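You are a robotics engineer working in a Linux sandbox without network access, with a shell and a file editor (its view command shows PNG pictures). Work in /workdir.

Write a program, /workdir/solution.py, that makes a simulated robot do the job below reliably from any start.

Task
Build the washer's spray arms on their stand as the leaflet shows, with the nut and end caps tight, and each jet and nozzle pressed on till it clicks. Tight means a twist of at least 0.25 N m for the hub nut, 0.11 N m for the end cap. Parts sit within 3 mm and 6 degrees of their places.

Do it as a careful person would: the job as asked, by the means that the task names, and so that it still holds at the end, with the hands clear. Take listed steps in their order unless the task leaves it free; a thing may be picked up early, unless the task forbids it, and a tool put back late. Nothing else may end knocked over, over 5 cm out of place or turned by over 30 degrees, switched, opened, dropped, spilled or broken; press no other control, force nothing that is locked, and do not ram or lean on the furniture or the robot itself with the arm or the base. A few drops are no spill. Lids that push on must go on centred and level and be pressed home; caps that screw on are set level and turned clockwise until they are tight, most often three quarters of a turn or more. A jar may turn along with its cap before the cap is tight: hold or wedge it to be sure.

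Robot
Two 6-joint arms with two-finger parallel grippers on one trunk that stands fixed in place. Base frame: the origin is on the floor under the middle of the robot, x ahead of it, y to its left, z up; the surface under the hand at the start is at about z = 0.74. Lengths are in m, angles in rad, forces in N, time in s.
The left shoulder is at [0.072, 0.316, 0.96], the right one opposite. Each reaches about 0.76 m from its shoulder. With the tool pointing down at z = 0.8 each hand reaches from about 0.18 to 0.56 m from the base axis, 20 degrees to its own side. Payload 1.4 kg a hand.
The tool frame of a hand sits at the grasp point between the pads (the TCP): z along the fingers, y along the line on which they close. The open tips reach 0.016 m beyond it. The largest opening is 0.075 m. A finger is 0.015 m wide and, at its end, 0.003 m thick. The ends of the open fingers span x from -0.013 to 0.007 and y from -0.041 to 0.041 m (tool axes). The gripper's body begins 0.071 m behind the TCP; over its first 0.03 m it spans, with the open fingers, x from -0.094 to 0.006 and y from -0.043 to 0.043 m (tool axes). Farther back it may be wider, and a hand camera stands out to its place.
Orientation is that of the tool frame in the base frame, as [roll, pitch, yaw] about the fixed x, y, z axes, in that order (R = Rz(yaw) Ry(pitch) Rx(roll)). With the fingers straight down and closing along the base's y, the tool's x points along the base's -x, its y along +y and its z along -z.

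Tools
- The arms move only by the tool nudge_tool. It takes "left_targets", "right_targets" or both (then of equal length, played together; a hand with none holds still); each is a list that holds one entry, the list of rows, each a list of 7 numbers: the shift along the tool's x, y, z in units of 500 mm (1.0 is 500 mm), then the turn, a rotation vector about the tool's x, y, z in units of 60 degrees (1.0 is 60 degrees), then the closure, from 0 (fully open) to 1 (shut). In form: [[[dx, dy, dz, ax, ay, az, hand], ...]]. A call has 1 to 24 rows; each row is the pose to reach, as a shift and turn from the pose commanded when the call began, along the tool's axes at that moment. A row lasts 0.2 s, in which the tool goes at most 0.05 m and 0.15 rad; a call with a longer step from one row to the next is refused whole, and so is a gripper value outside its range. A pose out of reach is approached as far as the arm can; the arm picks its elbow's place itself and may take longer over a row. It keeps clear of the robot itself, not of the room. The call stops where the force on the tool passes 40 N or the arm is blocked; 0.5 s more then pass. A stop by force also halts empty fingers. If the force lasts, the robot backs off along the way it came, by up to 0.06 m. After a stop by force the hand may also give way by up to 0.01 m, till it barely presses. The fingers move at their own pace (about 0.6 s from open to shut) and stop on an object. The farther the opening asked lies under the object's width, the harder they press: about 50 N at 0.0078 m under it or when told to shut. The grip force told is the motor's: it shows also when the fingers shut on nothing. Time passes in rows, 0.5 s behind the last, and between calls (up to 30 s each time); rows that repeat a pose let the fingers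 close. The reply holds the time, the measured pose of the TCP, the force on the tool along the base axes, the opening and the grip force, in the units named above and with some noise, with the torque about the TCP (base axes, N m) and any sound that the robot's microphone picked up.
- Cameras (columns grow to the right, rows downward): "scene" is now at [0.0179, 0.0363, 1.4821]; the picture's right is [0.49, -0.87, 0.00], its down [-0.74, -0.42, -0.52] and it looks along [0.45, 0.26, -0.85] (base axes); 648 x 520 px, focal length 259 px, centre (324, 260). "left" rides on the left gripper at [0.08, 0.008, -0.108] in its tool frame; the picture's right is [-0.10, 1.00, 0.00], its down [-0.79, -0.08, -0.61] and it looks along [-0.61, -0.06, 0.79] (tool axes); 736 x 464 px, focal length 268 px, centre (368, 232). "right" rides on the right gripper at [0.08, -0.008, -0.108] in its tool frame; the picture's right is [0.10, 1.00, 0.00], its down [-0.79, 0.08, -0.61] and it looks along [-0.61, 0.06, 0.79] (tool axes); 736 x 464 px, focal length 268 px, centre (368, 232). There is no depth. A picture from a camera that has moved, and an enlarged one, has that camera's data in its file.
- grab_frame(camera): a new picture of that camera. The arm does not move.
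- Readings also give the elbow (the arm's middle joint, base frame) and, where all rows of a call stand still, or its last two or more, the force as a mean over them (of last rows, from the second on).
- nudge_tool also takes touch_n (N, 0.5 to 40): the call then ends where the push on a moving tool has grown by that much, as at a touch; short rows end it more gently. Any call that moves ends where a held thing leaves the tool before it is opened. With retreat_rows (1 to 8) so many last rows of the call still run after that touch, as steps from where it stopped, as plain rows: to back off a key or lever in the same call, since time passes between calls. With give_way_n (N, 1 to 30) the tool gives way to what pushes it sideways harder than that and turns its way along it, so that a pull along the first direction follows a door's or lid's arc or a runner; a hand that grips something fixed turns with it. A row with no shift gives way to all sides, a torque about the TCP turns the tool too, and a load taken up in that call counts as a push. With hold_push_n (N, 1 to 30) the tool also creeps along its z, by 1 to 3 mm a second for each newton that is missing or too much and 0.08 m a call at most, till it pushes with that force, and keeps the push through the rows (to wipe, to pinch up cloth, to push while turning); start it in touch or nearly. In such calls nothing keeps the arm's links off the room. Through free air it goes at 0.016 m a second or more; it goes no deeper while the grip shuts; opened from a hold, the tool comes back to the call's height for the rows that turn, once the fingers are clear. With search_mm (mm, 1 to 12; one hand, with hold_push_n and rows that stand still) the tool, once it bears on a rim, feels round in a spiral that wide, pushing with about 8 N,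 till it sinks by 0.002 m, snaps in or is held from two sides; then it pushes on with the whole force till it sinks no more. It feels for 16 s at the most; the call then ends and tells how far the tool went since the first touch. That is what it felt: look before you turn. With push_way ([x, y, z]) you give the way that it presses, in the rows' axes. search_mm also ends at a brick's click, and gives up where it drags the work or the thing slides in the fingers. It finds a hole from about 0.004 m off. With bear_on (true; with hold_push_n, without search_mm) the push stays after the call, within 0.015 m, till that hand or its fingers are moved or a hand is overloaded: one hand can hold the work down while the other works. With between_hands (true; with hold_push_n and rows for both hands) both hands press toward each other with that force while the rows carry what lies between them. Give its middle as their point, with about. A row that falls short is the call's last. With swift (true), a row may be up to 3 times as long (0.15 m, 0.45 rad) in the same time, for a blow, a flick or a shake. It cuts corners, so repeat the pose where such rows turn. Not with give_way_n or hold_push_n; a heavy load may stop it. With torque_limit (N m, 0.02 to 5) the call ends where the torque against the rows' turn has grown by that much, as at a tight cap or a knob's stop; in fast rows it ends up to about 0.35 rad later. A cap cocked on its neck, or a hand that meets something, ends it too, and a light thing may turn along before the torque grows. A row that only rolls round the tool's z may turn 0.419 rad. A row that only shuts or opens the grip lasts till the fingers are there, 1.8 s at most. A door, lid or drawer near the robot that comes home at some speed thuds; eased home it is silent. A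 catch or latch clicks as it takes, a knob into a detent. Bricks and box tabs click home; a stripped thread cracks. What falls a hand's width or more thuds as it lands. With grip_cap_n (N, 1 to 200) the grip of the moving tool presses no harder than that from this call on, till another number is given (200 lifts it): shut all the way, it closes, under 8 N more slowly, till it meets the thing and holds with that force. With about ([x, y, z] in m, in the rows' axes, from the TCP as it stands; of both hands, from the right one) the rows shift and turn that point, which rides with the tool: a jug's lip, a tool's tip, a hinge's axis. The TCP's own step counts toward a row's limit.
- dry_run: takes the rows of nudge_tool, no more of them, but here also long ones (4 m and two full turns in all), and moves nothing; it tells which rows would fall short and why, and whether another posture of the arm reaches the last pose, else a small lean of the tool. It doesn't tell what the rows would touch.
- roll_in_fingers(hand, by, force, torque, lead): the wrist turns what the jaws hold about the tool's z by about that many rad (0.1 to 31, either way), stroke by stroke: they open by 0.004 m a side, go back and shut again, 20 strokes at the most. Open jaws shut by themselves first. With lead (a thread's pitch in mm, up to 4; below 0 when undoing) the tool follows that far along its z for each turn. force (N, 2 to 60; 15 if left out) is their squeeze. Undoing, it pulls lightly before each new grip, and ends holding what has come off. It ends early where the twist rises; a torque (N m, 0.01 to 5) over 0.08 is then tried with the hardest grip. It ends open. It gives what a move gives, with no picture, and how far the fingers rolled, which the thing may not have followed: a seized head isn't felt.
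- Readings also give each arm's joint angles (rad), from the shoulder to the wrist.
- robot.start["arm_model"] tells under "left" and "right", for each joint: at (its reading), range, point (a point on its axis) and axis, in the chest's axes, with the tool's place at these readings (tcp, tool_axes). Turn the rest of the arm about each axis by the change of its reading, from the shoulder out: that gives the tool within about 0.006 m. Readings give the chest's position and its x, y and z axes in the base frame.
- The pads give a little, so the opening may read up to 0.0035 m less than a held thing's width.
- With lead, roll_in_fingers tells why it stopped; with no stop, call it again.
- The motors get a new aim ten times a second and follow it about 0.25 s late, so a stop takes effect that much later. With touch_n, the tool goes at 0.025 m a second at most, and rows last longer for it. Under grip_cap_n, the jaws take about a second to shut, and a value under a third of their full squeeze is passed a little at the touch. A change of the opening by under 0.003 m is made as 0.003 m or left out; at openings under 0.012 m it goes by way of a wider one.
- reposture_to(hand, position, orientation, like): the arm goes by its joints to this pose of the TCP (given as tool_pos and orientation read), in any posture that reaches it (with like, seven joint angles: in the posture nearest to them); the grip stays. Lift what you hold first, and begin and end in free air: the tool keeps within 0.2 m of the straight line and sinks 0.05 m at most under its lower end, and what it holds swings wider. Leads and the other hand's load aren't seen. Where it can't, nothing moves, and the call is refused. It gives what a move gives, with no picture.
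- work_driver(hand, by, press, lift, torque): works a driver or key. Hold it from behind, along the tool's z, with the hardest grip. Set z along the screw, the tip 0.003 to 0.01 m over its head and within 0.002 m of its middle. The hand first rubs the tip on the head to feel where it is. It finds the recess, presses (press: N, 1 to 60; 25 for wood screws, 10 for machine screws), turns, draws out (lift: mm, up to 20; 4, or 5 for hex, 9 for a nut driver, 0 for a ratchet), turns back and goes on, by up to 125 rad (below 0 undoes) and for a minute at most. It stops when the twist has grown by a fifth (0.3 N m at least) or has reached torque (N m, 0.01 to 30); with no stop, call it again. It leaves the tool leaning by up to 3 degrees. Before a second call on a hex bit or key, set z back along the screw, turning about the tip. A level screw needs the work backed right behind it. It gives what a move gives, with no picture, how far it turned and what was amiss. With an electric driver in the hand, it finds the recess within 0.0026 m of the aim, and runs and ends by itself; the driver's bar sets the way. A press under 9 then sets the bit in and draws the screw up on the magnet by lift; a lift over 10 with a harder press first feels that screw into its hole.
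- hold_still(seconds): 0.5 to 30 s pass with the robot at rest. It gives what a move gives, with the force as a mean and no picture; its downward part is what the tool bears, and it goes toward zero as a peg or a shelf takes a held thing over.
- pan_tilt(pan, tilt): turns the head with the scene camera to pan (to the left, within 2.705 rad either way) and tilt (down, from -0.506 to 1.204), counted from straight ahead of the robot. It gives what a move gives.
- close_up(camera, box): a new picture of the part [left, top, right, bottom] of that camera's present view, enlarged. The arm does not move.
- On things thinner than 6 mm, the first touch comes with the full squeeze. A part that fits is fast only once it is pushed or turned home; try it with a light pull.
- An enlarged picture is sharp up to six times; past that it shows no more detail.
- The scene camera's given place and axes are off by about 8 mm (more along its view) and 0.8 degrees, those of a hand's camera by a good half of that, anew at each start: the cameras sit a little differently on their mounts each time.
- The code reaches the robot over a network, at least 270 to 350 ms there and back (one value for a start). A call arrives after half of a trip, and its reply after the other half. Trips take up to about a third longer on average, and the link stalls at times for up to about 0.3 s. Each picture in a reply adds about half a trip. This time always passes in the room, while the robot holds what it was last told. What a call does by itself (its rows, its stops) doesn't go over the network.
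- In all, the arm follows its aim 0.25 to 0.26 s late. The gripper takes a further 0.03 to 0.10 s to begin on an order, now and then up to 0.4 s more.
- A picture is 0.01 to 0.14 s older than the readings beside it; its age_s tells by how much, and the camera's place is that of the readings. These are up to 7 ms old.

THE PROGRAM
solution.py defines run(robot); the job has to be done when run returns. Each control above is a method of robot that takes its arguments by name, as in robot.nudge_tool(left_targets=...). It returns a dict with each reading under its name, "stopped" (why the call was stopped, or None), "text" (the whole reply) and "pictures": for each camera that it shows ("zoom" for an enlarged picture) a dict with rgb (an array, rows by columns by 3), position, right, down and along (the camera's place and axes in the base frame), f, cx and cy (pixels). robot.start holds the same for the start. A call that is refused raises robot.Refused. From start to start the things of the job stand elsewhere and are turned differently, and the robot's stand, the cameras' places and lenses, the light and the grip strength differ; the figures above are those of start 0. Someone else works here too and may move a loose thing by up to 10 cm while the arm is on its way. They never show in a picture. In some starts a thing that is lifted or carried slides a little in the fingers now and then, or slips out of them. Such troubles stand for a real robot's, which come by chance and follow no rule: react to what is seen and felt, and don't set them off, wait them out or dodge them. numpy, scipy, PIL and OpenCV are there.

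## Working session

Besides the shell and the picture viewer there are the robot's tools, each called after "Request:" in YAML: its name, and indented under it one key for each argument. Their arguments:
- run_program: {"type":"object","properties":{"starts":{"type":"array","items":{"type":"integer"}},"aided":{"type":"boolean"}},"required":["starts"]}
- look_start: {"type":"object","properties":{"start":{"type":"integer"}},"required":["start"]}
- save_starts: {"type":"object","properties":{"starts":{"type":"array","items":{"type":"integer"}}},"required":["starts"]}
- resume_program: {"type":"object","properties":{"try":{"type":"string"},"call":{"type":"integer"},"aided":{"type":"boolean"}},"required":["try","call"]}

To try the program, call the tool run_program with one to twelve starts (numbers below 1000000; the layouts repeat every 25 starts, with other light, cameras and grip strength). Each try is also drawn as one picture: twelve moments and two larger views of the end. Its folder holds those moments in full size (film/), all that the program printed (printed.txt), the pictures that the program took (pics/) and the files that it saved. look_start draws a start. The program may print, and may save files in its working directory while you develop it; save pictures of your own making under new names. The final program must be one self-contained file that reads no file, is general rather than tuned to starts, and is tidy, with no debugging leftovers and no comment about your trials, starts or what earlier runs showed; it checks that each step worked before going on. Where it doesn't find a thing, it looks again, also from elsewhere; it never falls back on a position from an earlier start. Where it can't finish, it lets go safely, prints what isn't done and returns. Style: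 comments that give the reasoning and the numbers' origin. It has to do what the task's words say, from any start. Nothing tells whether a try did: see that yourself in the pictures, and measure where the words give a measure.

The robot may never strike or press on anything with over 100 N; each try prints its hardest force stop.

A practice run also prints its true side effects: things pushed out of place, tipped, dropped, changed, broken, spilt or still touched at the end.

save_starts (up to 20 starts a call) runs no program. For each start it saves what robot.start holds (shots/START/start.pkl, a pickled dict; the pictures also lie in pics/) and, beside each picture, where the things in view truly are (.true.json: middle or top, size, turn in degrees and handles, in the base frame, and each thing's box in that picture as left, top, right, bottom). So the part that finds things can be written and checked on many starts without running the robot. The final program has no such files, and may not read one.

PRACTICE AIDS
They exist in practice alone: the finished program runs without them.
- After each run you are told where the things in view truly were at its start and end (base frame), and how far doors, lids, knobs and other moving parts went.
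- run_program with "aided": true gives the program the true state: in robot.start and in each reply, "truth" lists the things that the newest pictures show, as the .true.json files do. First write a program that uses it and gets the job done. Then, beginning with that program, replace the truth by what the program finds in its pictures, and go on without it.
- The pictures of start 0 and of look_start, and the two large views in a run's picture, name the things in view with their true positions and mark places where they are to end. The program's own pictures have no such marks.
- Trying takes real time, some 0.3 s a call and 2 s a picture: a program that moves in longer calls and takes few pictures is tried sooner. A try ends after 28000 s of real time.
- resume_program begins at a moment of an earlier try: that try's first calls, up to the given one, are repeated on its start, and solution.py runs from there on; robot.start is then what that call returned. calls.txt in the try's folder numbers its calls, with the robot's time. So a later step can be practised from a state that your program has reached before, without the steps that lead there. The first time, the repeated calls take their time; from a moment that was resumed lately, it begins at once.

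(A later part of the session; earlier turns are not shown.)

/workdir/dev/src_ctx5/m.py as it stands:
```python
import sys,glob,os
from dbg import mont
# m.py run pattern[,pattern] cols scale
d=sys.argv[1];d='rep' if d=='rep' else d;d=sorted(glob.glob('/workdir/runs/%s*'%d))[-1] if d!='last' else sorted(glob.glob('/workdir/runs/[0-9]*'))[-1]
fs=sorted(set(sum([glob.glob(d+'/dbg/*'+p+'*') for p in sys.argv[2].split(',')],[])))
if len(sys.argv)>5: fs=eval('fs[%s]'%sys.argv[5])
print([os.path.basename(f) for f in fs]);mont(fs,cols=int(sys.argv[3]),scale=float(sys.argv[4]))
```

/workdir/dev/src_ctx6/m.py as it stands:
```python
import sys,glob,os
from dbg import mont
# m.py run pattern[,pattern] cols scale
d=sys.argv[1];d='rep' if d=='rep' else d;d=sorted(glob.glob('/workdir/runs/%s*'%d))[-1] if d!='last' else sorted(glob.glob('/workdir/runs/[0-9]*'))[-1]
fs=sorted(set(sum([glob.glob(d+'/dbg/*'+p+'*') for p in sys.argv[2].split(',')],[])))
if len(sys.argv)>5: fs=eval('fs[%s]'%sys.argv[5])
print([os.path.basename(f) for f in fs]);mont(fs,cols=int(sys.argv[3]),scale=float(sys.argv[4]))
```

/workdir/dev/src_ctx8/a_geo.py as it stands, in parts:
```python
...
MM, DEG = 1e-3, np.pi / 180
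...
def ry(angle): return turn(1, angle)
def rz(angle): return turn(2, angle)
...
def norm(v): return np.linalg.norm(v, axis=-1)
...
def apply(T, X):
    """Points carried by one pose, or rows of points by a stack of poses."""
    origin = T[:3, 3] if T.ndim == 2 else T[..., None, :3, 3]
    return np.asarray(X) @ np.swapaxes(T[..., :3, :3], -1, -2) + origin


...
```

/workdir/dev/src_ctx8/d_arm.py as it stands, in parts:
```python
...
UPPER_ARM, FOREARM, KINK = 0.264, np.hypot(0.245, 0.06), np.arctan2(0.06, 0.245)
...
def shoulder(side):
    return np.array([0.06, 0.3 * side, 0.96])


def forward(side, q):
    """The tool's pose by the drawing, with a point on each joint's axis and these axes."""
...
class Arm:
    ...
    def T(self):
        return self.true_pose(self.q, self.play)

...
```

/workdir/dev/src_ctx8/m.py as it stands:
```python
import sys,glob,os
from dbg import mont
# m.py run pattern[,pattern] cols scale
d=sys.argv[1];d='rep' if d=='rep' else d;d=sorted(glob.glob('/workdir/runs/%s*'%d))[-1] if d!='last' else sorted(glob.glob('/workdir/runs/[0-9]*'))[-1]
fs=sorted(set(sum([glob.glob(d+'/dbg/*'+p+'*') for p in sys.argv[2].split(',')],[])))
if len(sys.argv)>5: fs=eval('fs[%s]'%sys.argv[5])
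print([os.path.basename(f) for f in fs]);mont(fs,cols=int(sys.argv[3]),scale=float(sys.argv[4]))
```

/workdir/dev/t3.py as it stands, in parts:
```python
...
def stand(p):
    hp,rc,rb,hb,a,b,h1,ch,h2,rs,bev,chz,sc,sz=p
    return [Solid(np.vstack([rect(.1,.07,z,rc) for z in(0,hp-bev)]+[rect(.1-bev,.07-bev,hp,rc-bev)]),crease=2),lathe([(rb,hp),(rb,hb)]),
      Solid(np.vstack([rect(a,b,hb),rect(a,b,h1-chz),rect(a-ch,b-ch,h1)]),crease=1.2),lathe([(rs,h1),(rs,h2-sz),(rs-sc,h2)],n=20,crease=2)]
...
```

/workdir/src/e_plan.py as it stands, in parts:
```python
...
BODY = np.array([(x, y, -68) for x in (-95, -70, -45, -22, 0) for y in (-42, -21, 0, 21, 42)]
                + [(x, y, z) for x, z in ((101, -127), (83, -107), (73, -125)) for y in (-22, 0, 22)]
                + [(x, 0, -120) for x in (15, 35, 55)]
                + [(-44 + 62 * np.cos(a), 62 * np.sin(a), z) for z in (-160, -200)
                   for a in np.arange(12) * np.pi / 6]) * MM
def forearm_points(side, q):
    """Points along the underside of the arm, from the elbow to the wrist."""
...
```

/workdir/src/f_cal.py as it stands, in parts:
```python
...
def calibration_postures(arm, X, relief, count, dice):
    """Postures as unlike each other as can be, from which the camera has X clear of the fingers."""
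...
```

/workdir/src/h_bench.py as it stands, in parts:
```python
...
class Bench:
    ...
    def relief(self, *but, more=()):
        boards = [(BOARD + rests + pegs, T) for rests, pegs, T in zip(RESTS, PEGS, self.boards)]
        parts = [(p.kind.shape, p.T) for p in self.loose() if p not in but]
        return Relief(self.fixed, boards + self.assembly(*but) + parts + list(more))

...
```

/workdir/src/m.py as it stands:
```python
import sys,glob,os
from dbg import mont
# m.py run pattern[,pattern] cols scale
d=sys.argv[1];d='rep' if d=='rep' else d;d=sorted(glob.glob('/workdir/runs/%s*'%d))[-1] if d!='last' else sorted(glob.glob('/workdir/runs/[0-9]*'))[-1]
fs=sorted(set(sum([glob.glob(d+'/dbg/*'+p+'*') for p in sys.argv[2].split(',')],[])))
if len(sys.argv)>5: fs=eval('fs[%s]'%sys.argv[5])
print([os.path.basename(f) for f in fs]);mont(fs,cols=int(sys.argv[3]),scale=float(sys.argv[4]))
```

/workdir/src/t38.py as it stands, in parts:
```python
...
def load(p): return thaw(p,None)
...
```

```bash
cd /workdir/src; cat k_survey.py harness.py y_run.py mk.sh s.sh f.sh
```

```text
from j_mount import *
# ---------------------------------------------------------------- finding things in plan views

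STARK = 10      # grey levels a pixel; the boards and the plate stand out far more than shadows do


def blur(image, sigma):
    return cv2.GaussianBlur(image, (0, 0), sigma)


def peaks(score, plan, z, apart, count):
    """The places of the highest local maxima of a score over a plan, and their scores."""
    v, u = np.nonzero((score >= cv2.dilate(score, np.ones((2 * int(apart) + 1,) * 2))) & (score > 0))
    k = np.argsort(-score[v, u])[:count]
    return list(zip(plan.on_level(np.c_[u[k], v[k]], z), score[v, u][k]))


def mosaic(views, X, half, grain):
    """One plan from pictures that were taken from one place, each laid over those before it."""
    plan = views[0].patch(X, half, grain, -UP)
    for view in views[1:]:
        tile = view.patch(X, half, grain, -UP)
        k = tile.valid > 0
        if k.any():
            # The exposure differs from picture to picture.
            plan.image[k] = tile.image[k] * np.median((plan.image[k][::50] + 1) / (tile.image[k][::50] + 1), 0)
    return plan


def find_stand(view):
    """The stand is the blue patch within reach that has the plate's outline."""
    grain = 4 * MM
    plan = view.patch(np.array([0.3, 0, TABLE]), 0.55, grain, -UP)
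    blue = np.log(plan.image + 20) @ np.float32(BLUE) * plan.valid
    search, tries = Search(plan, BLUE, STARK), []
    for X, score in peaks(blur(blue, 0.035 / grain) - blur(blue, 0.09 / grain), plan, TABLE + 0.014, 0.08 / grain, 3):
        for yaw in np.arange(0, 180, 4) * DEG:
            rating, T = search.best(STAND.shape[:1], pose(rz(yaw), [*X[:2], TABLE]), 0.05)
            tries.append((rating * score ** 2, rating, T))
    _, rating, T = max(tries, key=lambda t: t[0], default=(0, 0, None))
    say('   rating', rating)  #DBG
    if rating < 0.25:
        raise Trouble('the stand is not in sight')
    return T


def find_boards(view, stand):
    """The frame of the two boards, which lie 0.61 m apart with the stand between them."""
    search = Search(view.patch(stand[:3, 3], 0.65, 4 * MM, -UP), DARK, STARK)
    both = [block(0, y, 175, 110, 8) for y in (305, -305)]
    rating, T = max((search.best(both, pose(rz(heading_of(stand[:3, 3]) + yaw), stand[:3, 3]), 0.16, 200)
                     for yaw in np.arange(-70, 71, 2) * DEG), key=lambda t: t[0])
    say('   rating', rating)  #DBG
    if rating < 0.25:
        raise Trouble('the boards are not in sight')
    return T


def fit_flat(plan, shape, T, tint, spread):
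    """The pose of a thing that lies flat near T and its weight matrix, or None. A camera that is not yet
    levelled sees it off in height and lean as well, by `spread` times 15 mm and 1 degree."""
    search, away = Search(plan.patch(T[:3, 3], 0.27, 3 * MM, -UP), tint, STARK), unit(T[:3, 3] - plan.eye)
    T = max((search.best(shape[:1], moved(T, np.r_[away * d * spread, UP * yaw]), 0.045, 200)
             for yaw in np.arange(-8, 9, 2) * DEG for d in np.arange(-5, 6) * 0.012), key=lambda t: t[0])[1]
    prior = stiffness(np.eye(3), [0.02, 0.02, 0.015 * spread], [spread * DEG, spread * DEG, 0.1])
    rough = refine([plan], shape[:1], T, T, prior, np.array([10, 8, 6, 4, 3]) * MM, tint)[0]
    T, share, H = refine([plan], shape, rough, T, prior, np.array([3, 2, 2]) * MM, None if shape[1:] else tint, 500)
    say('   flat', round(share, 2), mmdeg(diff(T, level(T)))[2:5], mmdeg(np.sqrt(np.diag(np.linalg.inv(H)))))  #DBG
    return (T, H) if share > 0.65 else None


def levelling(camera, fits):
    """The camera's error, as the least motion of it that lays these things flat on the table."""
    x = np.zeros(6)
    for _ in range(4):
        H, pull = stiffness(camera[:3, :3], [0.006, 0.006, 0.015], DEG), np.zeros(6)
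        for T, weight in fits:
            J = np.eye(6)[2:5] + np.outer([1, 0, 0], np.r_[0, 0, 0, np.cross((T - camera)[:3, 3], UP)])
            W = np.linalg.inv(np.linalg.inv(weight)[2:5, 2:5] + np.diag([1.5 * MM, 0.3 * DEG, 0.3 * DEG]) ** 2)
            miss = diff(level(T), T)[2:5]
            W /= 1 + (miss - J @ x) @ W @ (miss - J @ x) / 4 * x.any()
            H, pull = H + J.T @ W @ J, pull + J.T @ W @ miss
        x = np.linalg.solve(H, pull)
    return moved(camera, x) @ inv(camera)


def covered(view, things, margin):
    """The pixels that these things take up, widened by so many pixels."""
    mask = np.zeros_like(view.valid)
    for shape, T in things:
        for piece in shape:
            X = apply(inv(view.T) @ T, piece.points)
            uv = X[:, :2] / np.maximum(X[:, 2:], 0.05) * view.f + view.centre
            cv2.fillConvexPoly(mask, cv2.convexHull(np.rint(uv).astype(np.int32)), 1)
    return cv2.dilate(mask, np.ones((2 * int(margin) + 1,) * 2)) > 0


def standing_out(plan, grain, slabs):
    """How the colours differ from the ground's, which is the median of the 70 mm around once
    the slabs on the table have been evened out."""
    colours = np.log(plan.image + 20)
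    for slab in slabs:
        inside = covered(plan, [slab], 0) & (plan.valid > 0)
        outside = covered(plan, [slab], 0.03 / grain) & (plan.valid > 0) & ~inside
        if inside.any() and outside.any():
            colours[inside] += np.median(colours[outside], 0) - np.median(colours[inside], 0)
    return colours - cv2.medianBlur(np.uint8(colours * 36 + 0.5), 2 * int(0.035 / grain) + 1) / np.float32(36)


def find_arm(plan, bench, kind):
    """The best place for a spray arm in the plan: its rating and pose."""
    tries = []
    for X in apply(bench.frame, [[-0.05, y, 0.012] for y in (-0.3, 0, 0.3)]):
        search = Search(plan.patch(X, 0.42, 2.5 * MM, -UP), None, 2.5)
        tries += [search.best(kind.shape, pose(rz(yaw), X), 0.24, 200) for yaw in np.arange(0, 180, 2.5) * DEG]
    places = []
    for _, T in sorted(tries, key=lambda t: -t[0]):
        if len(places) < 3 and all(norm((T - P)[:3, 3]) > 0.03 for P in places):
            places.append(T)
    return max((locate(plan, kind, middle(kind, T), bench.ground(kind), 0.02, attitudes(kind, T[:3, :3])) for T in places),
               key=lambda fit: fit[0])


def find_parts(plan, bench, lenience=0.):
    """Adds to the bench as many of the missing parts as the plan shows. The most distinct kinds
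    go first, and what is found is left out of the later searches."""
    wanted, grain = bench.missing(), 2 * MM
    standing = bench.assembly(bench.stand) + [(STAND.shape[1:], bench.stand.T)]
    plan = plan.behind(bench.fixtures + standing + [(part.kind.shape, part.T) for part in bench.loose()])
    coarse = plan.patch(plan.on_level(plan.size // 2, TABLE + 0.015), plan.size[0] / 2 * MM, grain, -UP)
    colours = standing_out(coarse, grain, [(BOARD, T) for T in bench.boards] + [(STAND.shape[:1], bench.stand.T)])
    pixels = np.moveaxis(np.indices(coarse.size), 0, -1).swapaxes(0, 1)
    colours[(coarse.valid == 0) | ~bench.on_table(coarse.on_level(pixels, TABLE), 0.02)] = 0
    for kind, hue in ((WASH_ARM, None), (RINSE_ARM, None), (JET, BLUE), (NOZZLE, RED), (SPACER, GREEN),
                      (WASHER, None), (RING, None), (CAP, DARK), (NUT, None)):
        count, fits = wanted.count(kind), []
        if count and not kind.round:
            fits = [find_arm(plan, bench, kind)]
        elif count:
            colours[covered(coarse, plan.hiders, 2)] = 0
            score = blur(norm(colours) if hue is None else colours @ np.float32(hue), 0.55 * kind.radius / grain)
            ground = bench.ground(kind)
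            for X, strength in peaks(score, coarse, TABLE + 0.015, kind.radius / grain, count + (6 if hue is None else 2)):
                rating, T = locate(plan, kind, X, ground, 0.5 * kind.radius + 0.006, attitudes(kind, None))
                fits.append((rating - 0.15 + min(strength, 0.5 if hue is None else 0.35) / 2, T))
                say('      cand', kind.name, round(rating, 2), round(strength, 2), X)  #DBG
        fits = [(rating - 0.12 * bench.let_down(kind, middle(kind, T)), T) for rating, T in fits]
        for rating, T in sorted(fits, key=lambda fit: -fit[0]):
            part = Part(kind, squared(kind, T, bench.ground(kind)))
            if count and bench.room_for(part) and rating > kind.convincing + kind.lookalike - lenience:
                count -= 1
                bench.parts.append(part)
                plan.hiders.append((kind.shape, T))
                say('   found', kind.name, round(rating, 2), part.middle, round(angle_between(T[:3, 2], UP) / DEG))  #DBG


# ---------------------------------------------------------------- looking over the table

def silhouette(arm):
    """Hulls round the arm's links, wide enough for an arm that is not yet calibrated."""
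    T, joints, _ = forward(arm.side, arm.q + arm.errors[arm.OFFSET])
    ball = np.vstack([circle(np.sqrt(1 - z * z), z, n=8) for z in (-0.9, 0, 0.9)]) / MM
    chain = [(joints[1], 0.1), (joints[2], 0.075), (joints[3], 0.075), (T[:3, 3], 0.075)]
    return [Solid(np.vstack([a + r * ball, b + s * ball])) for (a, r), (b, s) in zip(chain, chain[1:])], arm.base


class Head:
    """The scene camera, with what is known of the error in its mount."""

    def __init__(self, robot, arms):
        self.robot, self.arms, self.error, self.whole = robot, arms, np.eye(4), None

    def view(self, X=None):
        """The whole picture, or enlarged round the points X; the arms are left out."""
        box = None
        if X is not None:
            uv = View.of(self.whole, camera_pose(self.whole) @ self.error).project(X)
            size = np.ptp(uv, axis=0) * [np.shape(self.whole['rgb'])[0] / np.shape(self.whole['rgb'])[1], 1]
            box = zoom_box(self.whole, (uv.min(0) + uv.max(0)) / 2, size.max())
        picture = snapshot(self.robot, 'scene', box)
        if X is None:
            self.whole = picture
        view = View.of(picture, camera_pose(picture) @ self.error)
        view.valid[covered(view, [silhouette(arm) for arm in self.arms], 0)] = 0
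        return view

    def tiles(self, frame):
        """The table in six close-ups, which are twice as sharp as the whole picture."""
        return [self.view(apply(frame, oblong(180, 240, 0) + [x, y, 0])) for x in (-0.205, 0.095) for y in (-0.42, 0, 0.42)]


def first_look(head):
    """Finds the stand and the boards, levels the camera by them, and finds the parts."""
    for pan in (None, 0., 0.8, -0.8):
        if pan is not None:
            head.robot.pan_tilt(pan=pan, tilt=1.)
        whole = head.view()
        try:
            stand = find_stand(whole)
            frame = find_boards(whole, stand)
            break
        except Trouble as trouble:
            print(trouble)
    else:
        raise Trouble('found the stand and the boards nowhere')
    views = [whole] + head.tiles(frame)
    plan = mosaic(views, frame[:3, 3], 0.7, MM)
    fits = [fit_flat(plan, STAND.shape, stand, BLUE, 1) or (stand, None)]
    fits += [fit_flat(plan, BOARD, T, DARK, 1) or (T, None) for T in (frame @ pose(p=[0, y, 0]) for y in BOARD_Y)]
    correction = levelling(whole.T, [fit for fit in fits if fit[1] is not None])
    head.error = head.error @ inv(whole.T) @ correction @ whole.T
    for view in views:
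        view.T = correction @ view.T
    stand, *boards = (level(correction @ T) for T, _ in fits)
    bench = Bench(stand, level(correction @ frame), boards)
    plan = mosaic(views, bench.frame[:3, 3] + 0.015 * UP, 0.7, MM)
    find_parts(plan, bench)
    show_bench(plan, bench)  #DBG
    return bench


def see_stand_from_afar(head, bench, views):
    """Finds the stand anew, wherever it may have been pushed. Gives how far that is."""
    before = bench.stand.T
    plan = mosaic(views, before[:3, 3], 0.4, MM)
    for look in (lambda: before, lambda: find_stand(views[0])):
        bench.stand.T = look()
        # The plate looks the same both ways round, but what is on it may not.
        bench.stand.T = bench.stand.T @ pose(rz(np.pi * (bench.stand.T[:3, 0] @ before[:3, 0] < 0)))
        fit = fit_flat(plan.behind(bench.assembly(bench.stand)), STAND.shape, bench.stand.T, BLUE, 0.15)
        bench.stand.T = level(fit[0]) if fit else before
        if fit:
            return norm((bench.stand.T - before)[:3, 3])
    return 0.


def survey(head, bench, lenience):
    """Finds all that lies loose anew."""
    for arm in head.arms:
        park(arm, bench)
    views = [head.view()] + head.tiles(bench.frame)
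    see_stand_from_afar(head, bench, views)
    plan = mosaic(views, bench.frame[:3, 3] + 0.015 * UP, 0.7, MM)
    hidden = [part for part in bench.loose() if not part.perched and not bench.let_down(part.kind, part.middle)
              and not plan.shows(plan.project(apply(part.T, part.kind.skin))).all()]
    bench.parts = [part for part in bench.parts if part.seat or part.perched]
    find_parts(plan, bench, lenience)
    # What the parked arms hide is taken to lie where it did, till a hand camera tells otherwise.
    for part in hidden:
        if part.kind in bench.missing() and bench.room_for(part):
            bench.parts.append(part)
    show_bench(plan, bench)  #DBG


def search(arms, bench):
    """Goes over the table with the hand cameras, for parts that the head cannot see."""
    grid = [(0, 0.305), (0, -0.305), (-0.2, 0), (-0.25, 0.28), (-0.05, 0.54), (0.2, 0.42),
            (-0.25, -0.28), (-0.05, -0.54), (0.2, -0.42), (0.05, 0), (-0.28, 0.54), (-0.28, -0.54)]
    for X in apply(bench.frame, np.c_[grid, np.full(len(grid), 0.015)]):
        if not bench.missing():
            return
        arm = min(arms, key=lambda arm: norm(X - shoulder(arm.side)))
        for place in viewpoints(arm, X, bench.relief(), 0.3)[:1]:
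            go(arm, place, bench)
            view = arm.look()
            view.valid[covered(view, view.hiders, 4)] = 0
            plan = view.behind([]).patch(X, 0.25, MM, -UP)
            for i, T in enumerate(bench.boards):
                fit = norm(T[:3, 3] - X) < 0.1 and fit_flat(plan, BOARD, T, DARK, 0.2)
                bench.boards[i] = level(fit[0]) if fit else T
            find_parts(plan, bench)
            show_bench(plan, bench)  #DBG
import pickle,time,os,traceback
from PIL import Image
np.set_printoptions(precision=4,suppress=True,linewidth=200,legacy='1.25')
OUT=open('out.txt','w');LOG=[];TRAILS=[];VIEWS=[];STATE={'n':0,'pics':0,'t':0}
def say(*a): print(*a,file=OUT,flush=True)
def mmdeg(x): return (np.asarray(x)*([1e3]*3+[57.3]*3)[:len(x)]).round(1)
def show(view,items,name,X=None,half=None,count=500):
    if X is not None: view=view.patch(X,half,half/200)
    im=np.clip(view.image,0,255).astype(np.uint8).copy()
    for k,(shape,T) in enumerate(items):
        for u in visible_edges(shape,T,view,count)[1]: im[int(round(u[1])),int(round(u[0]))]=[(255,0,255),(0,255,0),(255,255,0)][k%3]
    t='%d %s'%(STATE['n'],name);cv2.putText(im,t,(3,13),0,.42,(0,0,0),3);cv2.putText(im,t,(3,13),0,.42,(255,255,255),1)
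    os.makedirs('dbg',exist_ok=True);STATE['pics']+=1
    Image.fromarray(im).save('dbg/%04d_%03d_%s.jpg'%(STATE['n'],STATE['pics'],name.replace(' ','_')),quality=92)
class Spy:
    def __init__(s,robot): s.robot=robot;s.start=robot.start;s.Refused=robot.Refused;s.truth=robot.start.get('truth')
    def __getattr__(s,name):
        def f(**kw):
            STATE['n']+=1
            try: r=getattr(s.robot,name)(**kw)
            except s.Refused as e: say('   [%d %s REFUSED]'%(STATE['n'],name),e);raise
            STATE['t']=r.get('time_s',STATE['t'])
            if r.get('truth'): s.truth=r['truth']
            x=[l for l in r['text'].split('\n') if l and not l.startswith(('stops so far','left_','right_','chest','head','time_s','left joints','right joints'))]
            if x and name not in('grab_frame','close_up'): say('   [%d %s %.0fs]'%(STATE['n'],name,STATE['t']),{k:v for k,v in kw.items() if 'targets' not in k and k not in('like','position','orientation')},x)
            LOG.append((STATE['n'],name,kw,{k:v for k,v in r.items() if k!='pictures'}))
            return r
        return f
    def __reduce__(s): return (dict,())
def checkpoint(job,name):
    say('=== checkpoint',name,'call',STATE['n'],'t',round(STATE['t']))
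    if name=='setback':
        STATE['setbacks']=STATE.get('setbacks',0)+1
        if job.robot.truth: say('   truth',[(t['name'],t['centre'],t['tilt']) for t in job.robot.truth][:6])
        if STATE['setbacks']>12: raise RuntimeError('dev limit')
    os.makedirs('ck',exist_ok=True);import gzip;f=gzip.open('ck/%04d.pkl'%STATE['n'],'wb',1);pickle.dump((STATE['n'],freeze(job,{})),f);f.close()
def dump(): pickle.dump(LOG,open('log.pkl','wb'));pickle.dump(TRAILS,open('trails.pkl','wb'))
def freeze(o,memo):
    n=type(o).__name__
    if isinstance(o,Spy): return('@robot',)
    if n=='Kind': return('@kind',o.name)
    if n in CLASSES:
        if id(o) in memo: return('@ref',memo[id(o)])
        memo[id(o)]=k=len(memo);return('@obj',n,k,{a:freeze(v,memo) for a,v in o.__dict__.items()})
    if type(o) in(list,tuple): return type(o)(freeze(v,memo) for v in o)
    if type(o) is dict: return{a:freeze(v,memo) for a,v in o.items()}
    return o
def unfreeze(o,robot,memo):
    if type(o) is tuple and o and isinstance(o[0],str) and o[0][:1]=='@':
        if o[0]=='@robot': return robot
        if o[0]=='@kind': return [k for k in globals().values() if type(k).__name__=='Kind' and k.name==o[1]][0]
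        if o[0]=='@ref': return memo[o[1]]
        x=memo[o[2]]=object.__new__(globals()[o[1]]);x.__dict__.update({a:unfreeze(v,robot,memo) for a,v in o[3].items()});return x
    if type(o) in(list,tuple): return type(o)(unfreeze(v,robot,memo) for v in o)
    if type(o) is dict: return{a:unfreeze(v,robot,memo) for a,v in o.items()}
    return o
CLASSES=('Solid','Rim','Job','Arm','Part','Seat','Bench','Head')
def thaw(path,robot):
    import gzip
    n,x=pickle.load(gzip.open(path));STATE['n']=n;return unfreeze(x,robot,{})
def keep(view,name,**what):
    os.makedirs('views',exist_ok=True);STATE['pics']+=1
    pickle.dump(dict(image=cv2.imencode('.png',np.clip(view.image+.5,0,255).astype(np.uint8))[1],f=view.f,centre=view.centre,T=view.T,**freeze(what,{})),open('views/%04d_%s.pkl'%(STATE['n'],name.replace(' ','_')),'wb'))

def show_bench(plan,bench):
    show(plan,[(p.kind.shape,p.T) for p in bench.loose()]+[(BOARD,T) for T in bench.boards]+bench.assembly(),'bench',count=300)
from l_job import *
RESUME=None;AGAIN=False
def run(robot):
    robot=Spy(robot);job=None
    try:
        if RESUME:
            job=thaw(RESUME,robot)
            for a in job.arms: a.take(robot.start) if 'left_tool_pos' in robot.start else 0
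            if AGAIN: job.recover()
        else: job=Job(robot);job.prepare()
        job.work()
        print('done')
    except Trouble as e: print('Not done:',e,job.done)
    except Exception: say(traceback.format_exc());print(traceback.format_exc()[-600:])
    try: job.withdraw()
    except Exception: say(traceback.format_exc());print(traceback.format_exc()[-300:])
    say('end',STATE);dump()
#!/bin/bash
cd /workdir/src; ./build.sh [a-p]_*.py harness.py "$@"
#!/bin/bash
cd /workdir/runs; for d in $1_start*; do echo "== $d"; grep -n "SETBACK\|REFUSED\|NOT ON\|stopped\|out of reach\| rake \|thud\|Error" $d/out.txt | grep -v "torque" | sed 's/  */ /g; s/[(]\(.[a-z_]*.\), [0-9]*[)]/\1/g' | tr -d "'" | cut -c1-${W:-200}; done
#!/bin/bash
# f.sh run start lines [extra exclusions]
sed -n $3p /workdir/runs/$1_start$2/out.txt | sed 's/  */ /g' | grep -v "locate\|cand \|flat \|True \[\|found \|torque_limit\|board ${4:+\|$4}" | cut -c1-${W:-170}
```

```bash
cd /workdir/src; cat t38.py | head -40; ls ../runs/031_start6/ck; grep -n "SETBACK\|checkpoint\|calibrated\|narrow" ../runs/031_start6/out.txt | cut -c1-220; grep -n "SETBACK\|calibrated\|narrow" ../runs/031_start14/out.txt | cut -c1-220
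```

```text
from fake import *
import gzip,l_job
exec(open('harness.py').read().split('class Spy')[0].replace("open('out.txt','w')","sys.stdout"))
from l_job import *
src=open('harness.py').read();exec(src[src.index('def unfreeze'):src.index('def keep')])
def load(p): return thaw(p,None)
if __name__=='__main__':
    job=load('/workdir/runs/030_start8/ck/0147.pkl');arm=job.arms[0];b=job.bench;rel=b.relief()
    print(arm.T,arm.q,arm.held.kind.name,b.stand.T[:3,3])
    hand = np.vstack(finger_points(arm.width, arm.width) + (BODY,));load_=apply(arm.held.grip, arm.held.kind.skin)
    for up in (0,.02,.04,.07,.1,.14,.19):
        a=raised(arm,arm.T,up);q=arm.roughly(a)
        print(up,a[:3,3],leeway(1,q),rel.gap(apply(a,hand),3),rel.gap(apply(a,load_),3),cramped(1,q,apply(a,BODY)))
0040.pkl
0070.pkl
0083.pkl
110:calibrated left [ 1.1  0.1 -0.5  1.6  1.3 -0.1] [ 1.8 -0.5  6.7 -0.6 -0.   0. ] [-4.7  8.8 -4.6 -0.1 -0.7  0. ] [ 0.    0.06 -0.    0.2   0.15 -0.03  0.11  0.06  0.04  0.16  0.16  0.09]
113:SETBACK no free way for the right arm [('calibrate', 2264), ('calibrate', 1073), ('travel', 940)]
114:=== checkpoint setback call 40 t 90
220:SETBACK no free way for the right arm [('calibrate', 2264), ('calibrate', 1073), ('travel', 940)]
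221:=== checkpoint setback call 70 t 156
320:SETBACK no free way for the right arm [('calibrate', 2264), ('calibrate', 1073), ('travel', 940)]
321:=== checkpoint setback call 83 t 185
118:calibrated left [-0.3  0.2 -0.1  0.5 -1.2 -0.3] [-1.   0.1  4.4  0.5 -0.1 -0. ] [-0.6  6.5 -3.4  0.1 -0.9 -0. ] [ 0.    0.05  0.04  0.32  0.05 -0.    0.19  0.05  0.    0.07  0.2   0.08]
123:SETBACK no free way for the right arm [('calibrate', 2264), ('calibrate', 1073), ('travel', 940)]
230:SETBACK no free way for the right arm [('calibrate', 2264), ('calibrate', 1073), ('travel', 940)]
346:calibrated right [ 0.  -0.3 -0.  -5.6  0.8  1.9] [ 7.3  2.4  1.4 -0.2 -0.1  0. ] [-28.2   9.    0.1  -0.5  -0.4  -0. ] [0.   0.06 0.03 0.12 0.15 0.03 0.11 0.04 0.03 0.05 0.16 0.09]
348:=== checkpoint calibrated call 94 t 212
604:SETBACK the thrust washer does not go on [('fill', 2354), ('mount', 1855)]
762:SETBACK the stand is not where it was [('fill', 2358), ('tighten', 1923), ('check', 1862), ('see_mounted', 1763), ('see_seat', 1746)]
960:SETBACK the jet has been moved [('fill', 2353), ('fetch', 2300), ('pick', 1560), ('approach', 1547)]
```

```bash
cd /workdir/src; cat > t41.py <<'E'
from t38 import *
import e_plan
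job=load('/workdir/runs/031_start6/ck/0040.pkl');arm=job.arms[1];b=job.bench;rel=b.relief()
print(arm.q/DEG,arm.T[:3,3],b.stand.T[:3,3],arm.errors[:6]/DEG,len(arm.sightings))
def terms(side,q,hand):
    X = (hand - shoulder(side)) @ rz(q[..., 0])
    pedestal = norm(X[..., :2]) ** 2 + np.maximum(X[..., 2], 0) ** 2
    X = (X - [0.02, 0, 0]) @ ry(q[..., 1])
    upper_arm = norm(X[..., :2]) ** 2 + (X[..., 2] - np.clip(X[..., 2], 0, UPPER_ARM)) ** 2
    X = np.concatenate([hand, forearm_points(side, q)], -2)[..., :2]
    return np.sqrt(pedestal.min()),np.sqrt(upper_arm.min()),norm(X - shoulder(-side)[:2]).min(),norm(X).min()
for seed in range(4):
    tour=calibration_postures(arm,b.stand.T[:3,3],rel,10,np.random.default_rng(seed))
    for a,c in zip([arm.q]+tour,tour):
        way=np.linspace(a,c,30);T=np.array([forward(-1,q)[0] for q in way])
        print(seed,(c/DEG).round(),forward(-1,c)[0][:3,3],np.round(terms(-1,way,apply(T,BODY)),3))
E
python t41.py
```

```text
[66.5297 25.9503 81.6357 30.9783 -2.4026 -0.9186] [0.2413 0.1566 0.9361] [0.3773 0.4449 0.74  ] [ 0.8627  0.5337  2.1006 -1.531   1.4614  0.5015] 1
0 [ 58.  25.  74.  34. -12.  -4.] [0.3102 0.1627 1.0247] [0.356 0.244 0.192 0.175]
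0 [ 61.   5. 108.  24.  15.  19.] [0.2897 0.0545 0.977 ] [0.268 0.238 0.252 0.151]
0 [65. 30. 87. 15. -7. 54.] [0.2496 0.2238 0.9574] [0.268 0.238 0.166 0.144]
0 [63. 27. 67. 63.  3. 82.] [0.2484 0.14   1.0131] [0.399 0.208 0.16  0.167]
0 [ 47.  44.  42.  69. -14.  26.] [0.3588 0.1108 1.0038] [0.381 0.18  0.162 0.167]
0 [ 66.  34.  49.  72. -12. -44.] [0.2493 0.1349 1.033 ] [0.359 0.172 0.176 0.177]
0 [ 60.  49.  42.  59. -14. -96.] [0.3572 0.2131 0.9773] [0.382 0.2   0.176 0.177]
0 [ 48.  16.  90.  31. -24. -64.] [0.3698 0.0909 1.0154] [0.373 0.215 0.226 0.201]
0 [ 52.  -3. 128.  11.  -8. -99.] [0.3333 0.0133 0.9563] [0.246 0.211 0.303 0.186]
0 [ 33.  -4. 124.  18. -32.  47.] [ 0.2966 -0.0105  0.9872] [0.208 0.189 0.315 0.186]
1 [ 55.  19.  82.  40. -23. -14.] [0.2832 0.1166 1.015 ] [0.326 0.235 0.192 0.175]
1 [ 53.   5. 115.  11.   7.   8.] [0.332  0.0431 0.9589] [0.274 0.235 0.256 0.195]
1 [ 33.   4. 122.  14. -34.  39.] [ 0.3093 -0.0004  0.9548] [0.236 0.211 0.323 0.195]
1 [50.  8. 91. 52. -8. 42.] [0.2751 0.0343 1.0223] [0.236 0.211 0.323 0.149]
1 [58. 33. 78. 27. -9. 87.] [0.3031 0.215  0.9679] [0.297 0.221 0.17  0.149]
1 [ 61.  47.  41.  47. -13.  37.] [0.2957 0.2518 1.0214] [0.411 0.228 0.166 0.199]
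1 [ 29.  48.  40.  48. -25. -30.] [0.5518 0.033  1.0043] [0.433 0.225 0.193 0.199]
1 [ 65.  53.  41.  54.  -4. -85.] [0.3434 0.2356 0.9572] [0.454 0.218 0.191 0.181]
1 [ 63.  14.  85.  54. -13. -74.] [0.2575 0.0877 1.0104] [0.364 0.218 0.191 0.166]
1 [ 58.   6. 121.   3.  -2. -98.] [0.3403 0.0764 0.9748] [0.285 0.219 0.224 0.166]
2 [ 54.  14.  86.  39. -12.  -6.] [0.3071 0.0857 1.0201] [0.311 0.238 0.192 0.175]
2 [ 58.  10.  97.  47. -15. -67.] [0.2779 0.0491 0.9804] [0.302 0.226 0.262 0.186]
2 [  54.   -7.  130.    7.  -11. -100.] [0.3128 0.0337 0.9879] [0.243 0.209 0.271 0.174]
2 [ 57.  41.  46.  66. -14. -93.] [0.3631 0.1568 1.0143] [0.243 0.206 0.256 0.174]
2 [ 63.  52.  38.  49.   7. -11.] [0.3523 0.2217 0.9714] [0.433 0.206 0.206 0.188]
2 [57. 40. 47. 69. 10. 36.] [0.3382 0.1144 0.9958] [0.384 0.203 0.206 0.188]
2 [ 47.  54.  45.  41. -28.  68.] [0.3869 0.2169 0.9718] [0.384 0.203 0.24  0.211]
2 [ 46.   9.  93.  55. -20.  56.] [0.255  0.0332 1.0181] [0.318 0.218 0.267 0.155]
2 [ 38.  -9. 128.  13. -15.  27.] [ 0.3056 -0.0232  0.9716] [0.21  0.191 0.315 0.155]
2 [ 63.  11. 108.  10.   1.  94.] [0.25   0.1663 1.0019] [0.21  0.191 0.172 0.139]
3 [ 62.  21.  79.  40. -18.  -1.] [0.2413 0.1477 1.014 ] [0.335 0.235 0.192 0.175]
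3 [ 57.  -1. 120.  14. -20. -27.] [0.2488 0.062  0.9722] [0.26  0.23  0.213 0.173]
3 [ 56.  -2. 115.  20.  17.  15.] [0.3162 0.0123 0.9915] [0.244 0.222 0.265 0.167]
3 [ 40.  -1. 122.  24. -20.  62.] [0.2818 0.0054 0.9612] [0.246 0.213 0.32  0.155]
3 [ 56.  31.  76.  25. -15.  75.] [0.3116 0.2156 1.0142] [0.261 0.213 0.193 0.165]
3 [ 53.  45.  38.  69. -14.  73.] [0.3167 0.178  1.0334] [0.421 0.203 0.193 0.219]
3 [64. 52. 38. 50. -1. 21.] [0.3065 0.2451 0.9749] [0.438 0.203 0.199 0.186]
3 [ 48.  25.  83.  27. -25. -60.] [0.3936 0.1271 0.9985] [0.4   0.225 0.204 0.186]
3 [ 53.  -7. 122.  16. -13. -90.] [0.3177 0.0357 1.0142] [0.267 0.223 0.295 0.183]
3 [ 59.  27.  64.  72.  -8. -93.] [0.3115 0.0842 1.0201] [0.267 0.199 0.244 0.183]
```

```bash
cd /workdir/src; ./f.sh 031 4 '230,330p' | head -90; ls ../runs/031_start4/dbg | head -60
```

```text
0011_001_bench.jpg
0066_002_stand.jpg
0084_003_stand.jpg
0087_004_stand.jpg
0097_005_stand.jpg
0099_006_inspect_wash_arm_0.63.jpg
0102_008_hover_wash_arm_0.70.jpg
0118_010_bench.jpg
0121_011_inspect_wash_arm_0.43.jpg
0124_013_hover_wash_arm_0.45.jpg
0133_015_grip_wash_arm_0.36.jpg
0135_017_grip_wash_arm_0.38.jpg
0143_019_stand.jpg
0155_020_stand.jpg
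0157_021_inspect_bearing_ring_0.93.jpg
0160_023_hover_bearing_ring_0.95.jpg
0168_025_grip_bearing_ring_0.74.jpg
0170_027_grip_bearing_ring_0.75.jpg
0177_029_inspect_bearing_ring_0.98.jpg
0180_031_hover_bearing_ring_0.92.jpg
0187_033_grip_bearing_ring_0.77.jpg
0190_035_seat_0.89.jpg
0190_037_seat_0.89.jpg
0191_039_grip_bearing_ring_0.70.jpg
0195_041_seat_0.89.jpg
0195_043_seat_0.89.jpg
0203_045_seat_0.92.jpg
0203_047_seat_0.92.jpg
0203_049_mounted_bearing_ring_0.96.jpg
0205_051_inspect_wash_arm_0.51.jpg
0208_053_hover_wash_arm_0.45.jpg
0215_055_grip_wash_arm_0.44.jpg
0218_057_seat_0.78.jpg
0218_059_seat_0.78.jpg
0219_061_grip_wash_arm_0.39.jpg
0222_063_seat_0.84.jpg
0222_065_seat_0.84.jpg
0229_067_noton.jpg
0233_068_seat_0.79.jpg
0233_070_seat_0.79.jpg
0234_072_grip_wash_arm_0.41.jpg
0237_074_seat_0.82.jpg
0237_076_seat_0.82.jpg
0245_078_noton.jpg
0249_079_seat_0.88.jpg
0249_081_seat_0.88.jpg
0250_083_grip_wash_arm_0.39.jpg
0254_085_seat_0.86.jpg
0254_087_seat_0.86.jpg
0262_089_noton.jpg
0280_090_bench.jpg
0284_091_seat_0.89.jpg
0284_093_seat_0.89.jpg
0284_095_mounted_wash_arm_0.11.jpg
0286_097_bench.jpg
0290_098_bench.jpg
0294_099_bench.jpg
0296_100_bench.jpg
0298_101_inspect_wash_arm_0.08.jpg
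0300_103_inspect_wash_arm_0.09.jpgsed: -e expression #1, char 9: extra characters after command
```

```bash
cd /workdir/src; ./f.sh 031 4 '230,310' | head -70; python m.py 031_start4 0099,0102,0121,0124 2 1
```

```text
 inspect wash arm 0.43 [-2. -1.8 -4.9] [-0.0306 -0.0044 0.9995] ground 0.7345
 plan wash arm 4.9 left tilts [20, 20] roomy 0 1 to (array([0.34, 0.62, 0.74]), array([0., 0., 1.]))
 hover wash arm 0.45 [ 2.9 0.3 2.5 0.2 -1.5 -0.3]
 settle [ 3. 0.2 0. 0. -0.8 -0.1] [ 0. 0. -0.59 0. 0. 0.45]
 settle [ 2.1 -0.1 0. -0.2 -0.7 0.4] [ 0. 0. -0.41 0. 0. 0. ]
 settle [-2.1 0.3 0. -0.1 -0.3 0.4] [0. 0. 0.42 0. 0. 0. ]
 settle [ 2.3 -0.1 0. -0.2 -0.7 0.4] [ 0. 0. -0.45 0. 0. 0. ]
 settled [ 0.4 -0.1 0. -0.2 -0.5 0.4] high 8.0
 dip 8.0 -> [-0.2 0.1 0.1] [-4.1, 0.4, 1.3]
 shut 0.0478 54.8 [-0.1 0.1 0. 0.2 0.5 -0.4]
 grip wash arm 0.36 0.56 change [ 0.7 -1.2 -3.7 -0.4 -0.7 -0.4] middle [ 0.7 -1.2 8.6] width 0.0478
 grip wash arm 0.38 0.52 change [ 2.6 1.5 -3.6 -0. 0.3 -0. ] middle [3.2 0.3 5. ] width 0.0478
 dip 10.0 -> [0. 0.6 7.2] [-3.8, -4.5, 4.4]
 dip 7.2 -> [0. 0.5 6.7] [-3.1, -3.4, 7.3]
 put [-0. 0.5 6.6 0.2 -0.1 0.1]
 stand [-2.4 0.3 0.5 0.1 0.2 -0.4] 0.91
 settle [-1.2 1.7 0. 0.1 0.3 -0.2] [0. 0. 0. 0. 0. 1.77]
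 settled [-0.4 0.7 0. 0.1 0.4 1.4] high -0.6
 post 0.0179 [ 0.7 -1.2 -0.6 -0.1 -0.3 -0.6]
 dragged [ 4.4 -12.1 -0.8 -0.7 -0.8 -1.4] [8.0, -9.4, 2.0] 0.0182
 dragged [ 3.7 -10.5 -0.9 -1.5 -1.1 -1. ] [8.4, -11.2, 1.2] 0.0185
 dragged [ 6.5 -20.4 1.1 -4.1 -2.4 -2.6] [7.9, -18.2, -1.7] 0.0187
 dragged [10.9 -6.9 0.8 -3.8 -0.9 4.6] [10.8, -15.4, -4.6] 0.0187
 dragged [ 8.9 -2.8 -0.4 -1.2 -1.3 3.3] [10.2, -14.2, -5.1] 0.0187
 stand [-1.5 -1.7 0.4 0.2 0.1 -0.5] 0.89
=== checkpoint placed call 155 t 325
---- seat 0 bearing ring
 inspect bearing ring 0.93 [-1.6 -3.9 -1.5] [-0.0049 -0.0031 1. ] ground 0.7464
 plan bearing ring 7.8 left tilts [50, 50] roomy 1 1 to (array([0.24, 0.66, 0.74]), array([0., 0., 1.]))
 hover bearing ring 0.95 [-0.6 3.2 -1.3 0.3 -0.3 0.2]
['0099_006_inspect_wash_arm_0.63.jpg', '0102_008_hover_wash_arm_0.70.jpg', '0121_011_inspect_wash_arm_0.43.jpg', '0124_013_hover_wash_arm_0.45.jpg']
```

View /workdir/pics/a.png

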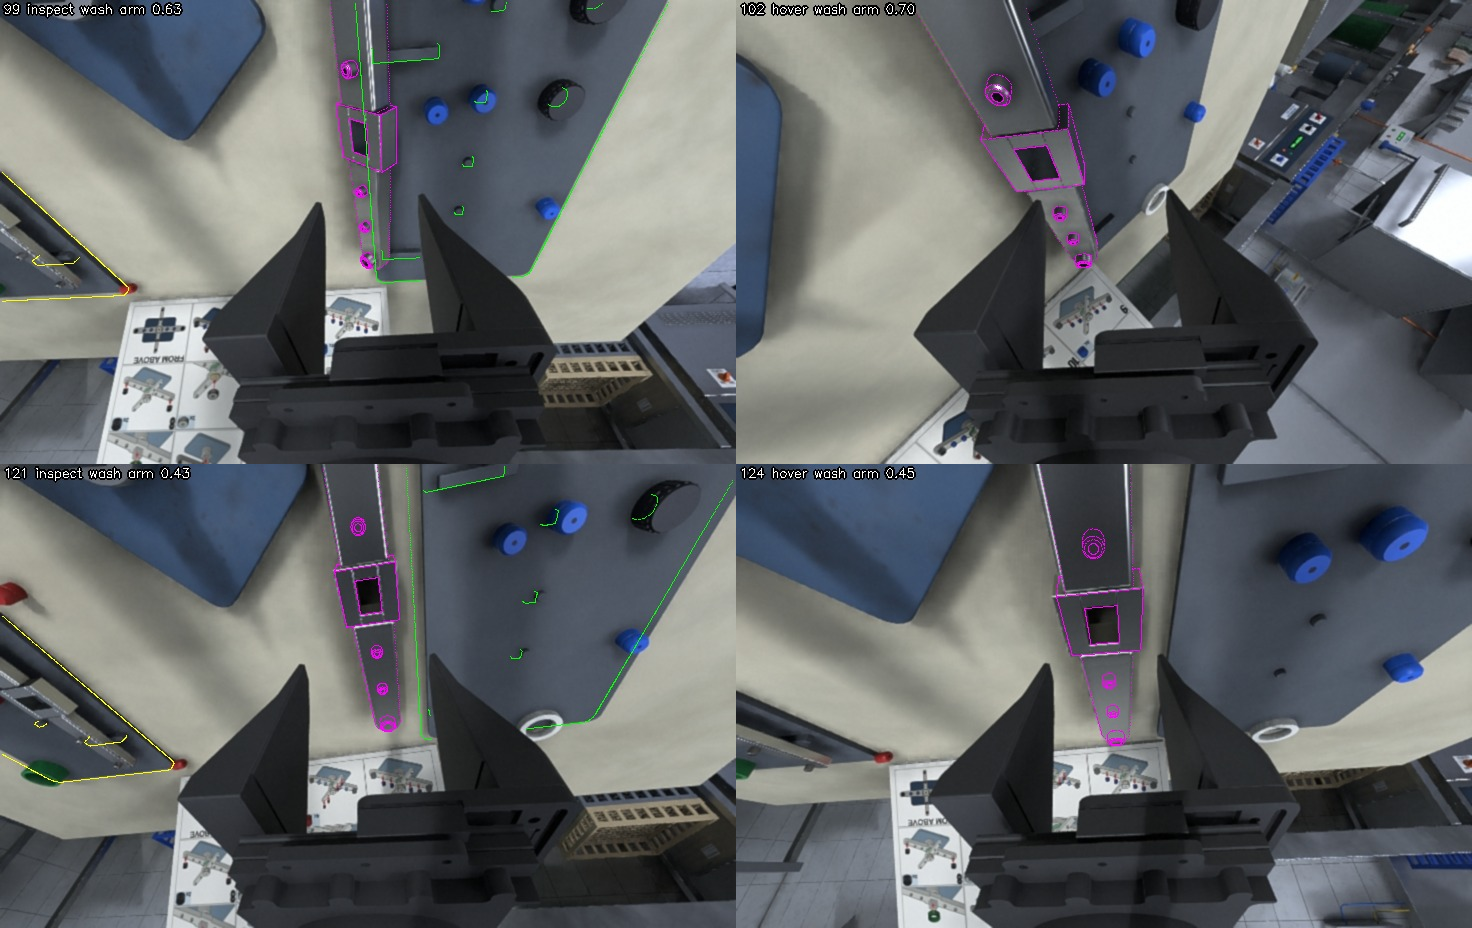

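```bash
cd /workdir/src; grep -n "SETBACK" ../runs/031_start2/out.txt | cut -c1-200; n=$(grep -n "SETBACK out of reach" ../runs/031_start2/out.txt | head -1 | cut -d: -f1); ./f.sh 031 2 "$((n-8)),$((n+1))"; ./f.sh 031 14 '520,604' 'settle\|dip' ; ls ../runs/031_start14/dbg | grep seat | sed -n 20,60p | tr '\n' ' '
```

```text
349:SETBACK the left arm was stopped on its way [('fill', 2353), ('fetch', 2300), ('pick', 1574), ('line', 701), ('follow', 674)]
501:SETBACK out of reach [('fill', 2358), ('tighten', 1928), ('line', 701), ('angles', 612)]
547:SETBACK out of reach [('fill', 2358), ('tighten', 1928), ('line', 701), ('angles', 612)]
 settle [-2.2 -1.7 0. -0.7 -0.4 0. ] [ 0. 0. 0. 0. 0. -3.4]
 settled [-0.2 0.2 0. -0.3 -0.8 0. ] high 9.5
 dip 18.5 -> [ 0.4 -0.2 5.3] [-5.4, 6.3, 2.6]
 dip 5.3 -> [ 0.2 -0.2 4.9] [-8.8, 9.2, 3.2]
 entered [ 0.2 -0.2 4.9] [-8.8, 9.2, 3.2] 0.0266
 tighten left 230
 guide [0.67, 0.66, 0.65, 0.63, 0.58, 0.51, 0.49] [0.92] [-0.8 1. 0.1 0.1 0.2 -0.2] sd [0.3 0.1 0.8 0.3 0.3 0.1]
 mounted end cap 0.83 0.78 [ 0.7 0.2 7.4 -0.3 0.3 0.2] [0.26 0.31 0.31 0.31 0.31 0.37 0.48 0.73 0.84 0.84 0.82 0.8 0.58 0.38 0.29 0.24 0.2 ]
SETBACK out of reach [('fill', 2358), ('tighten', 1928), ('line', 701), ('angles', 612)]
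=== checkpoint setback call 476 t 969
 shut 0.0436 59.0 [-1.3 3.7 -3. 1.2 0.7 0.5]
 grip rinse arm 0.56 0.87 change [-1.6 -0. 0. 0.1 0.2 0.2] middle [-6.4 -0. 11.3] width 0.0436
 guide [0.71, 0.63, 0.57, 0.46, 0.4, 0.32, 0.25] [0.88] [-1.2 -0.8 -0.5 0.1 0.3 0.1] sd [0.1 0.1 0.1 0.2 0.2 0.1]
 post 0.94 [ 0.4 -0.1 0.4 -0.1 0. -0.2]
 grip rinse arm 0.72 0.83 change [ 0.7 0.1 0.2 -0.2 0.2 0. ] middle [-5.7 0.1 11.5] width 0.0436
 guide [0.68, 0.58, 0.52, 0.4, 0.34, 0.27, 0.22] [0.84] [ 1.1 0.7 0.4 -0.1 -0.2 0.1] sd [0.1 0.1 0.1 0.2 0.2 0.1]
 post 0.96 [ 0.2 -0.1 0.2 -0.1 -0. -0.1]
 entered [-0.4 0.3 3. ] [-2.9, 0.8, 0.2] 0.0436
 lowered [ 0.3 -0.8 -0.7] [5.3, -2.1, -4.0] 0.0436
 guide [0.71, 0.59, 0.57, 0.41, 0.39, 0.31, 0.22] [0.87] [-0.1 0.5 -0.1 0.2 -0.1 0.1] sd [0.1 0.1 0.1 0.2 0.1 0.1]
 post 0.95 [ 0.2 -0.1 0.2 -0. -0. -0.1]
 mounted rinse arm 0.7 0.78 [-0.1 -0.4 -1.3 -0.2 0.1 -0.3] [ 0.69 0.73 0.7 0.68 0.71 0.58 0.42 0.3 0.16 0.06 0.01 -0.01 0.01 0.02 0.05 0.03 0.05]
=== checkpoint rinse arm call 324 t 624
---- seat 4 thrust washer
 inspect thrust washer 0.94 [-5.9 2.2 0.3] [-0.007 0.0065 1. ] ground 0.7581
 plan thrust washer 4.1 right tilts [20, 20] roomy 1 1 to None
 hover thrust washer 0.88 [ 4.7 0.6 -1.9 0.1 0.7 -0.1]
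 shut 0.0348 59.2 [-1.1 -0.2 -1.1 0.4 1. -1.8]
 grip thrust washer 0.8 0.9 change [-1.7 0.8 -0.4 -1.4 -0. 0.6] middle [-2.3 0.8 13.6] width 0.0348
 guide [0.71, 0.66, 0.57, 0.48, 0.43, 0.41, 0.36] [0.72, 0.72, 0.68, 0.74, 0.56, 0.52, 0.52] [-8.7 3.5 0. 0.1 -0.1 0.2] sd [0.1 0.1 0.1 0.1 0.2 0.1]
 post 0.84 [ 0.3 0.5 0.9 -0. 0. 0.4]
 grip thrust washer 0.81 0.91 change [-0.2 0.1 0.4 -0.2 -0. 0.1] middle [-2.4 0.9 14. ] width 0.0348
 guide [0.3, 0.32, 0.25, 0.24, 0.24, 0.24, 0.22] [0.52, 0.48, 0.54, 0.46, 0.38, 0.56, 0.57] [ 8.6 0.3 -2.7 0.1 -0.3 -0.9] sd [0.2 0.1 0.2 0.2 0.2 0.1]
 post 0.76 [ 0.6 -0.9 -0.2 0. 0. -0. ]
 entered [-1.9 1.3 21.6] [-6.0, -8.5, 7.0] 0.0348
 NOT ON 0
 guide [0.69, 0.66, 0.51, 0.49, 0.42, 0.38, 0.36] [0.71, 0.71, 0.63, 0.74, 0.49, 0.49, 0.42] [-11.5 0.3 1.3 0.3 -0. 0.6] sd [0.1 0.1 0.1 0.1 0.2 0.1]
 post 0.82 [ 0.2 0.6 0.9 -0. -0. 0.3]
 grip thrust washer 0.83 0.88 change [-0.2 -0.1 -0.5 -0. 1.2 0.1] middle [-2.7 0.9 13.6] width 0.0348
 guide [0.24, 0.27, 0.26, 0.24, 0.23, 0.22, 0.22] [0.41, 0.43, 0.42, 0.49, 0.41, 0.44, 0.4] [ 6. 6.7 -3.8 0.1 -0.4 -1.3] sd [0.2 0.2 0.2 0.2 0.2 0.2]
 post 0.39 [ 0.3 -0.2 -0. 0. 0. -0.5]
 entered [-1.4 0.2 21.4] [-3.1, -4.3, 7.8] 0.0348
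 NOT ON 1
 guide [0.71, 0.64, 0.57, 0.43, 0.4, 0.38, 0.33] [0.79] [-1.1 -9.4 0.1 0.1 0.3 0.4] sd [0.1 0.1 0.1 0.2 0.2 0.1]
 post 0.87 [ 0.2 0.5 0.9 0. -0.1 0.2]
 grip thrust washer 0.81 0.87 change [-0.2 -0. 0.3 0.4 0.8 -0.1] middle [-2.9 0.8 13.9] width 0.0348
 guide [0.54, 0.59, 0.48, 0.43, 0.33, 0.33, 0.28] [0.81] [ 4.3 -1. -1.7 -0.1 0.1 -0.6] sd [0.1 0.1 0.1 0.1 0.2 0.1]
 post 0.93 [-0.2 0.2 0.8 -0. -0. 0.4]
 entered [ 0.7 -1. 20.1] [-5.1, -4.7, 6.1] 0.0348
 NOT ON 2
SETBACK the thrust washer does not go on [('fill', 2354), ('mount', 1855)]
0307_108_seat_0.94.jpg 0314_112_seat_0.96.jpg 0314_114_seat_0.96.jpg 0324_116_seat_0.95.jpg 0324_118_seat_0.95.jpg 0341_128_seat_0.84.jpg 0341_130_seat_0.84.jpg 0347_134_seat_0.76.jpg 0347_136_seat_0.76.jpg 0358_139_seat_0.82.jpg 0358_141_seat_0.82.jpg 0363_145_seat_0.39.jpg 0363_147_seat_0.39.jpg 0373_150_seat_0.87.jpg 0373_152_seat_0.87.jpg 0378_156_seat_0.93.jpg 0378_158_seat_0.93.jpg 0423_168_seat_0.60.jpg 0423_170_seat_0.60.jpg 0428_174_seat_0.55.jpg 0428_176_seat_0.55.jpg 0436_178_seat_0.56.jpg 0436_180_seat_0.56.jpg 0452_190_seat_0.83.jpg 0452_192_seat_0.83.jpg 0459_196_seat_0.40.jpg 0459_198_seat_0.40.jpg 0475_201_seat_0.91.jpg 0475_203_seat_0.91.jpg 0480_207_seat_0.69.jpg 0480_209_seat_0.69.jpg 0496_211_badseat.jpg 0496_212_badseat.jpg 0510_214_seat_0.83.jpg 0510_216_seat_0.83.jpg 0622_226_seat_0.86.jpg 0622_228_seat_0.86.jpg 0627_232_seat_0.81.jpg 0627_234_seat_0.81.jpg 0636_236_seat_0.86.jpg 0636_238_seat_0.86.jpg 
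```

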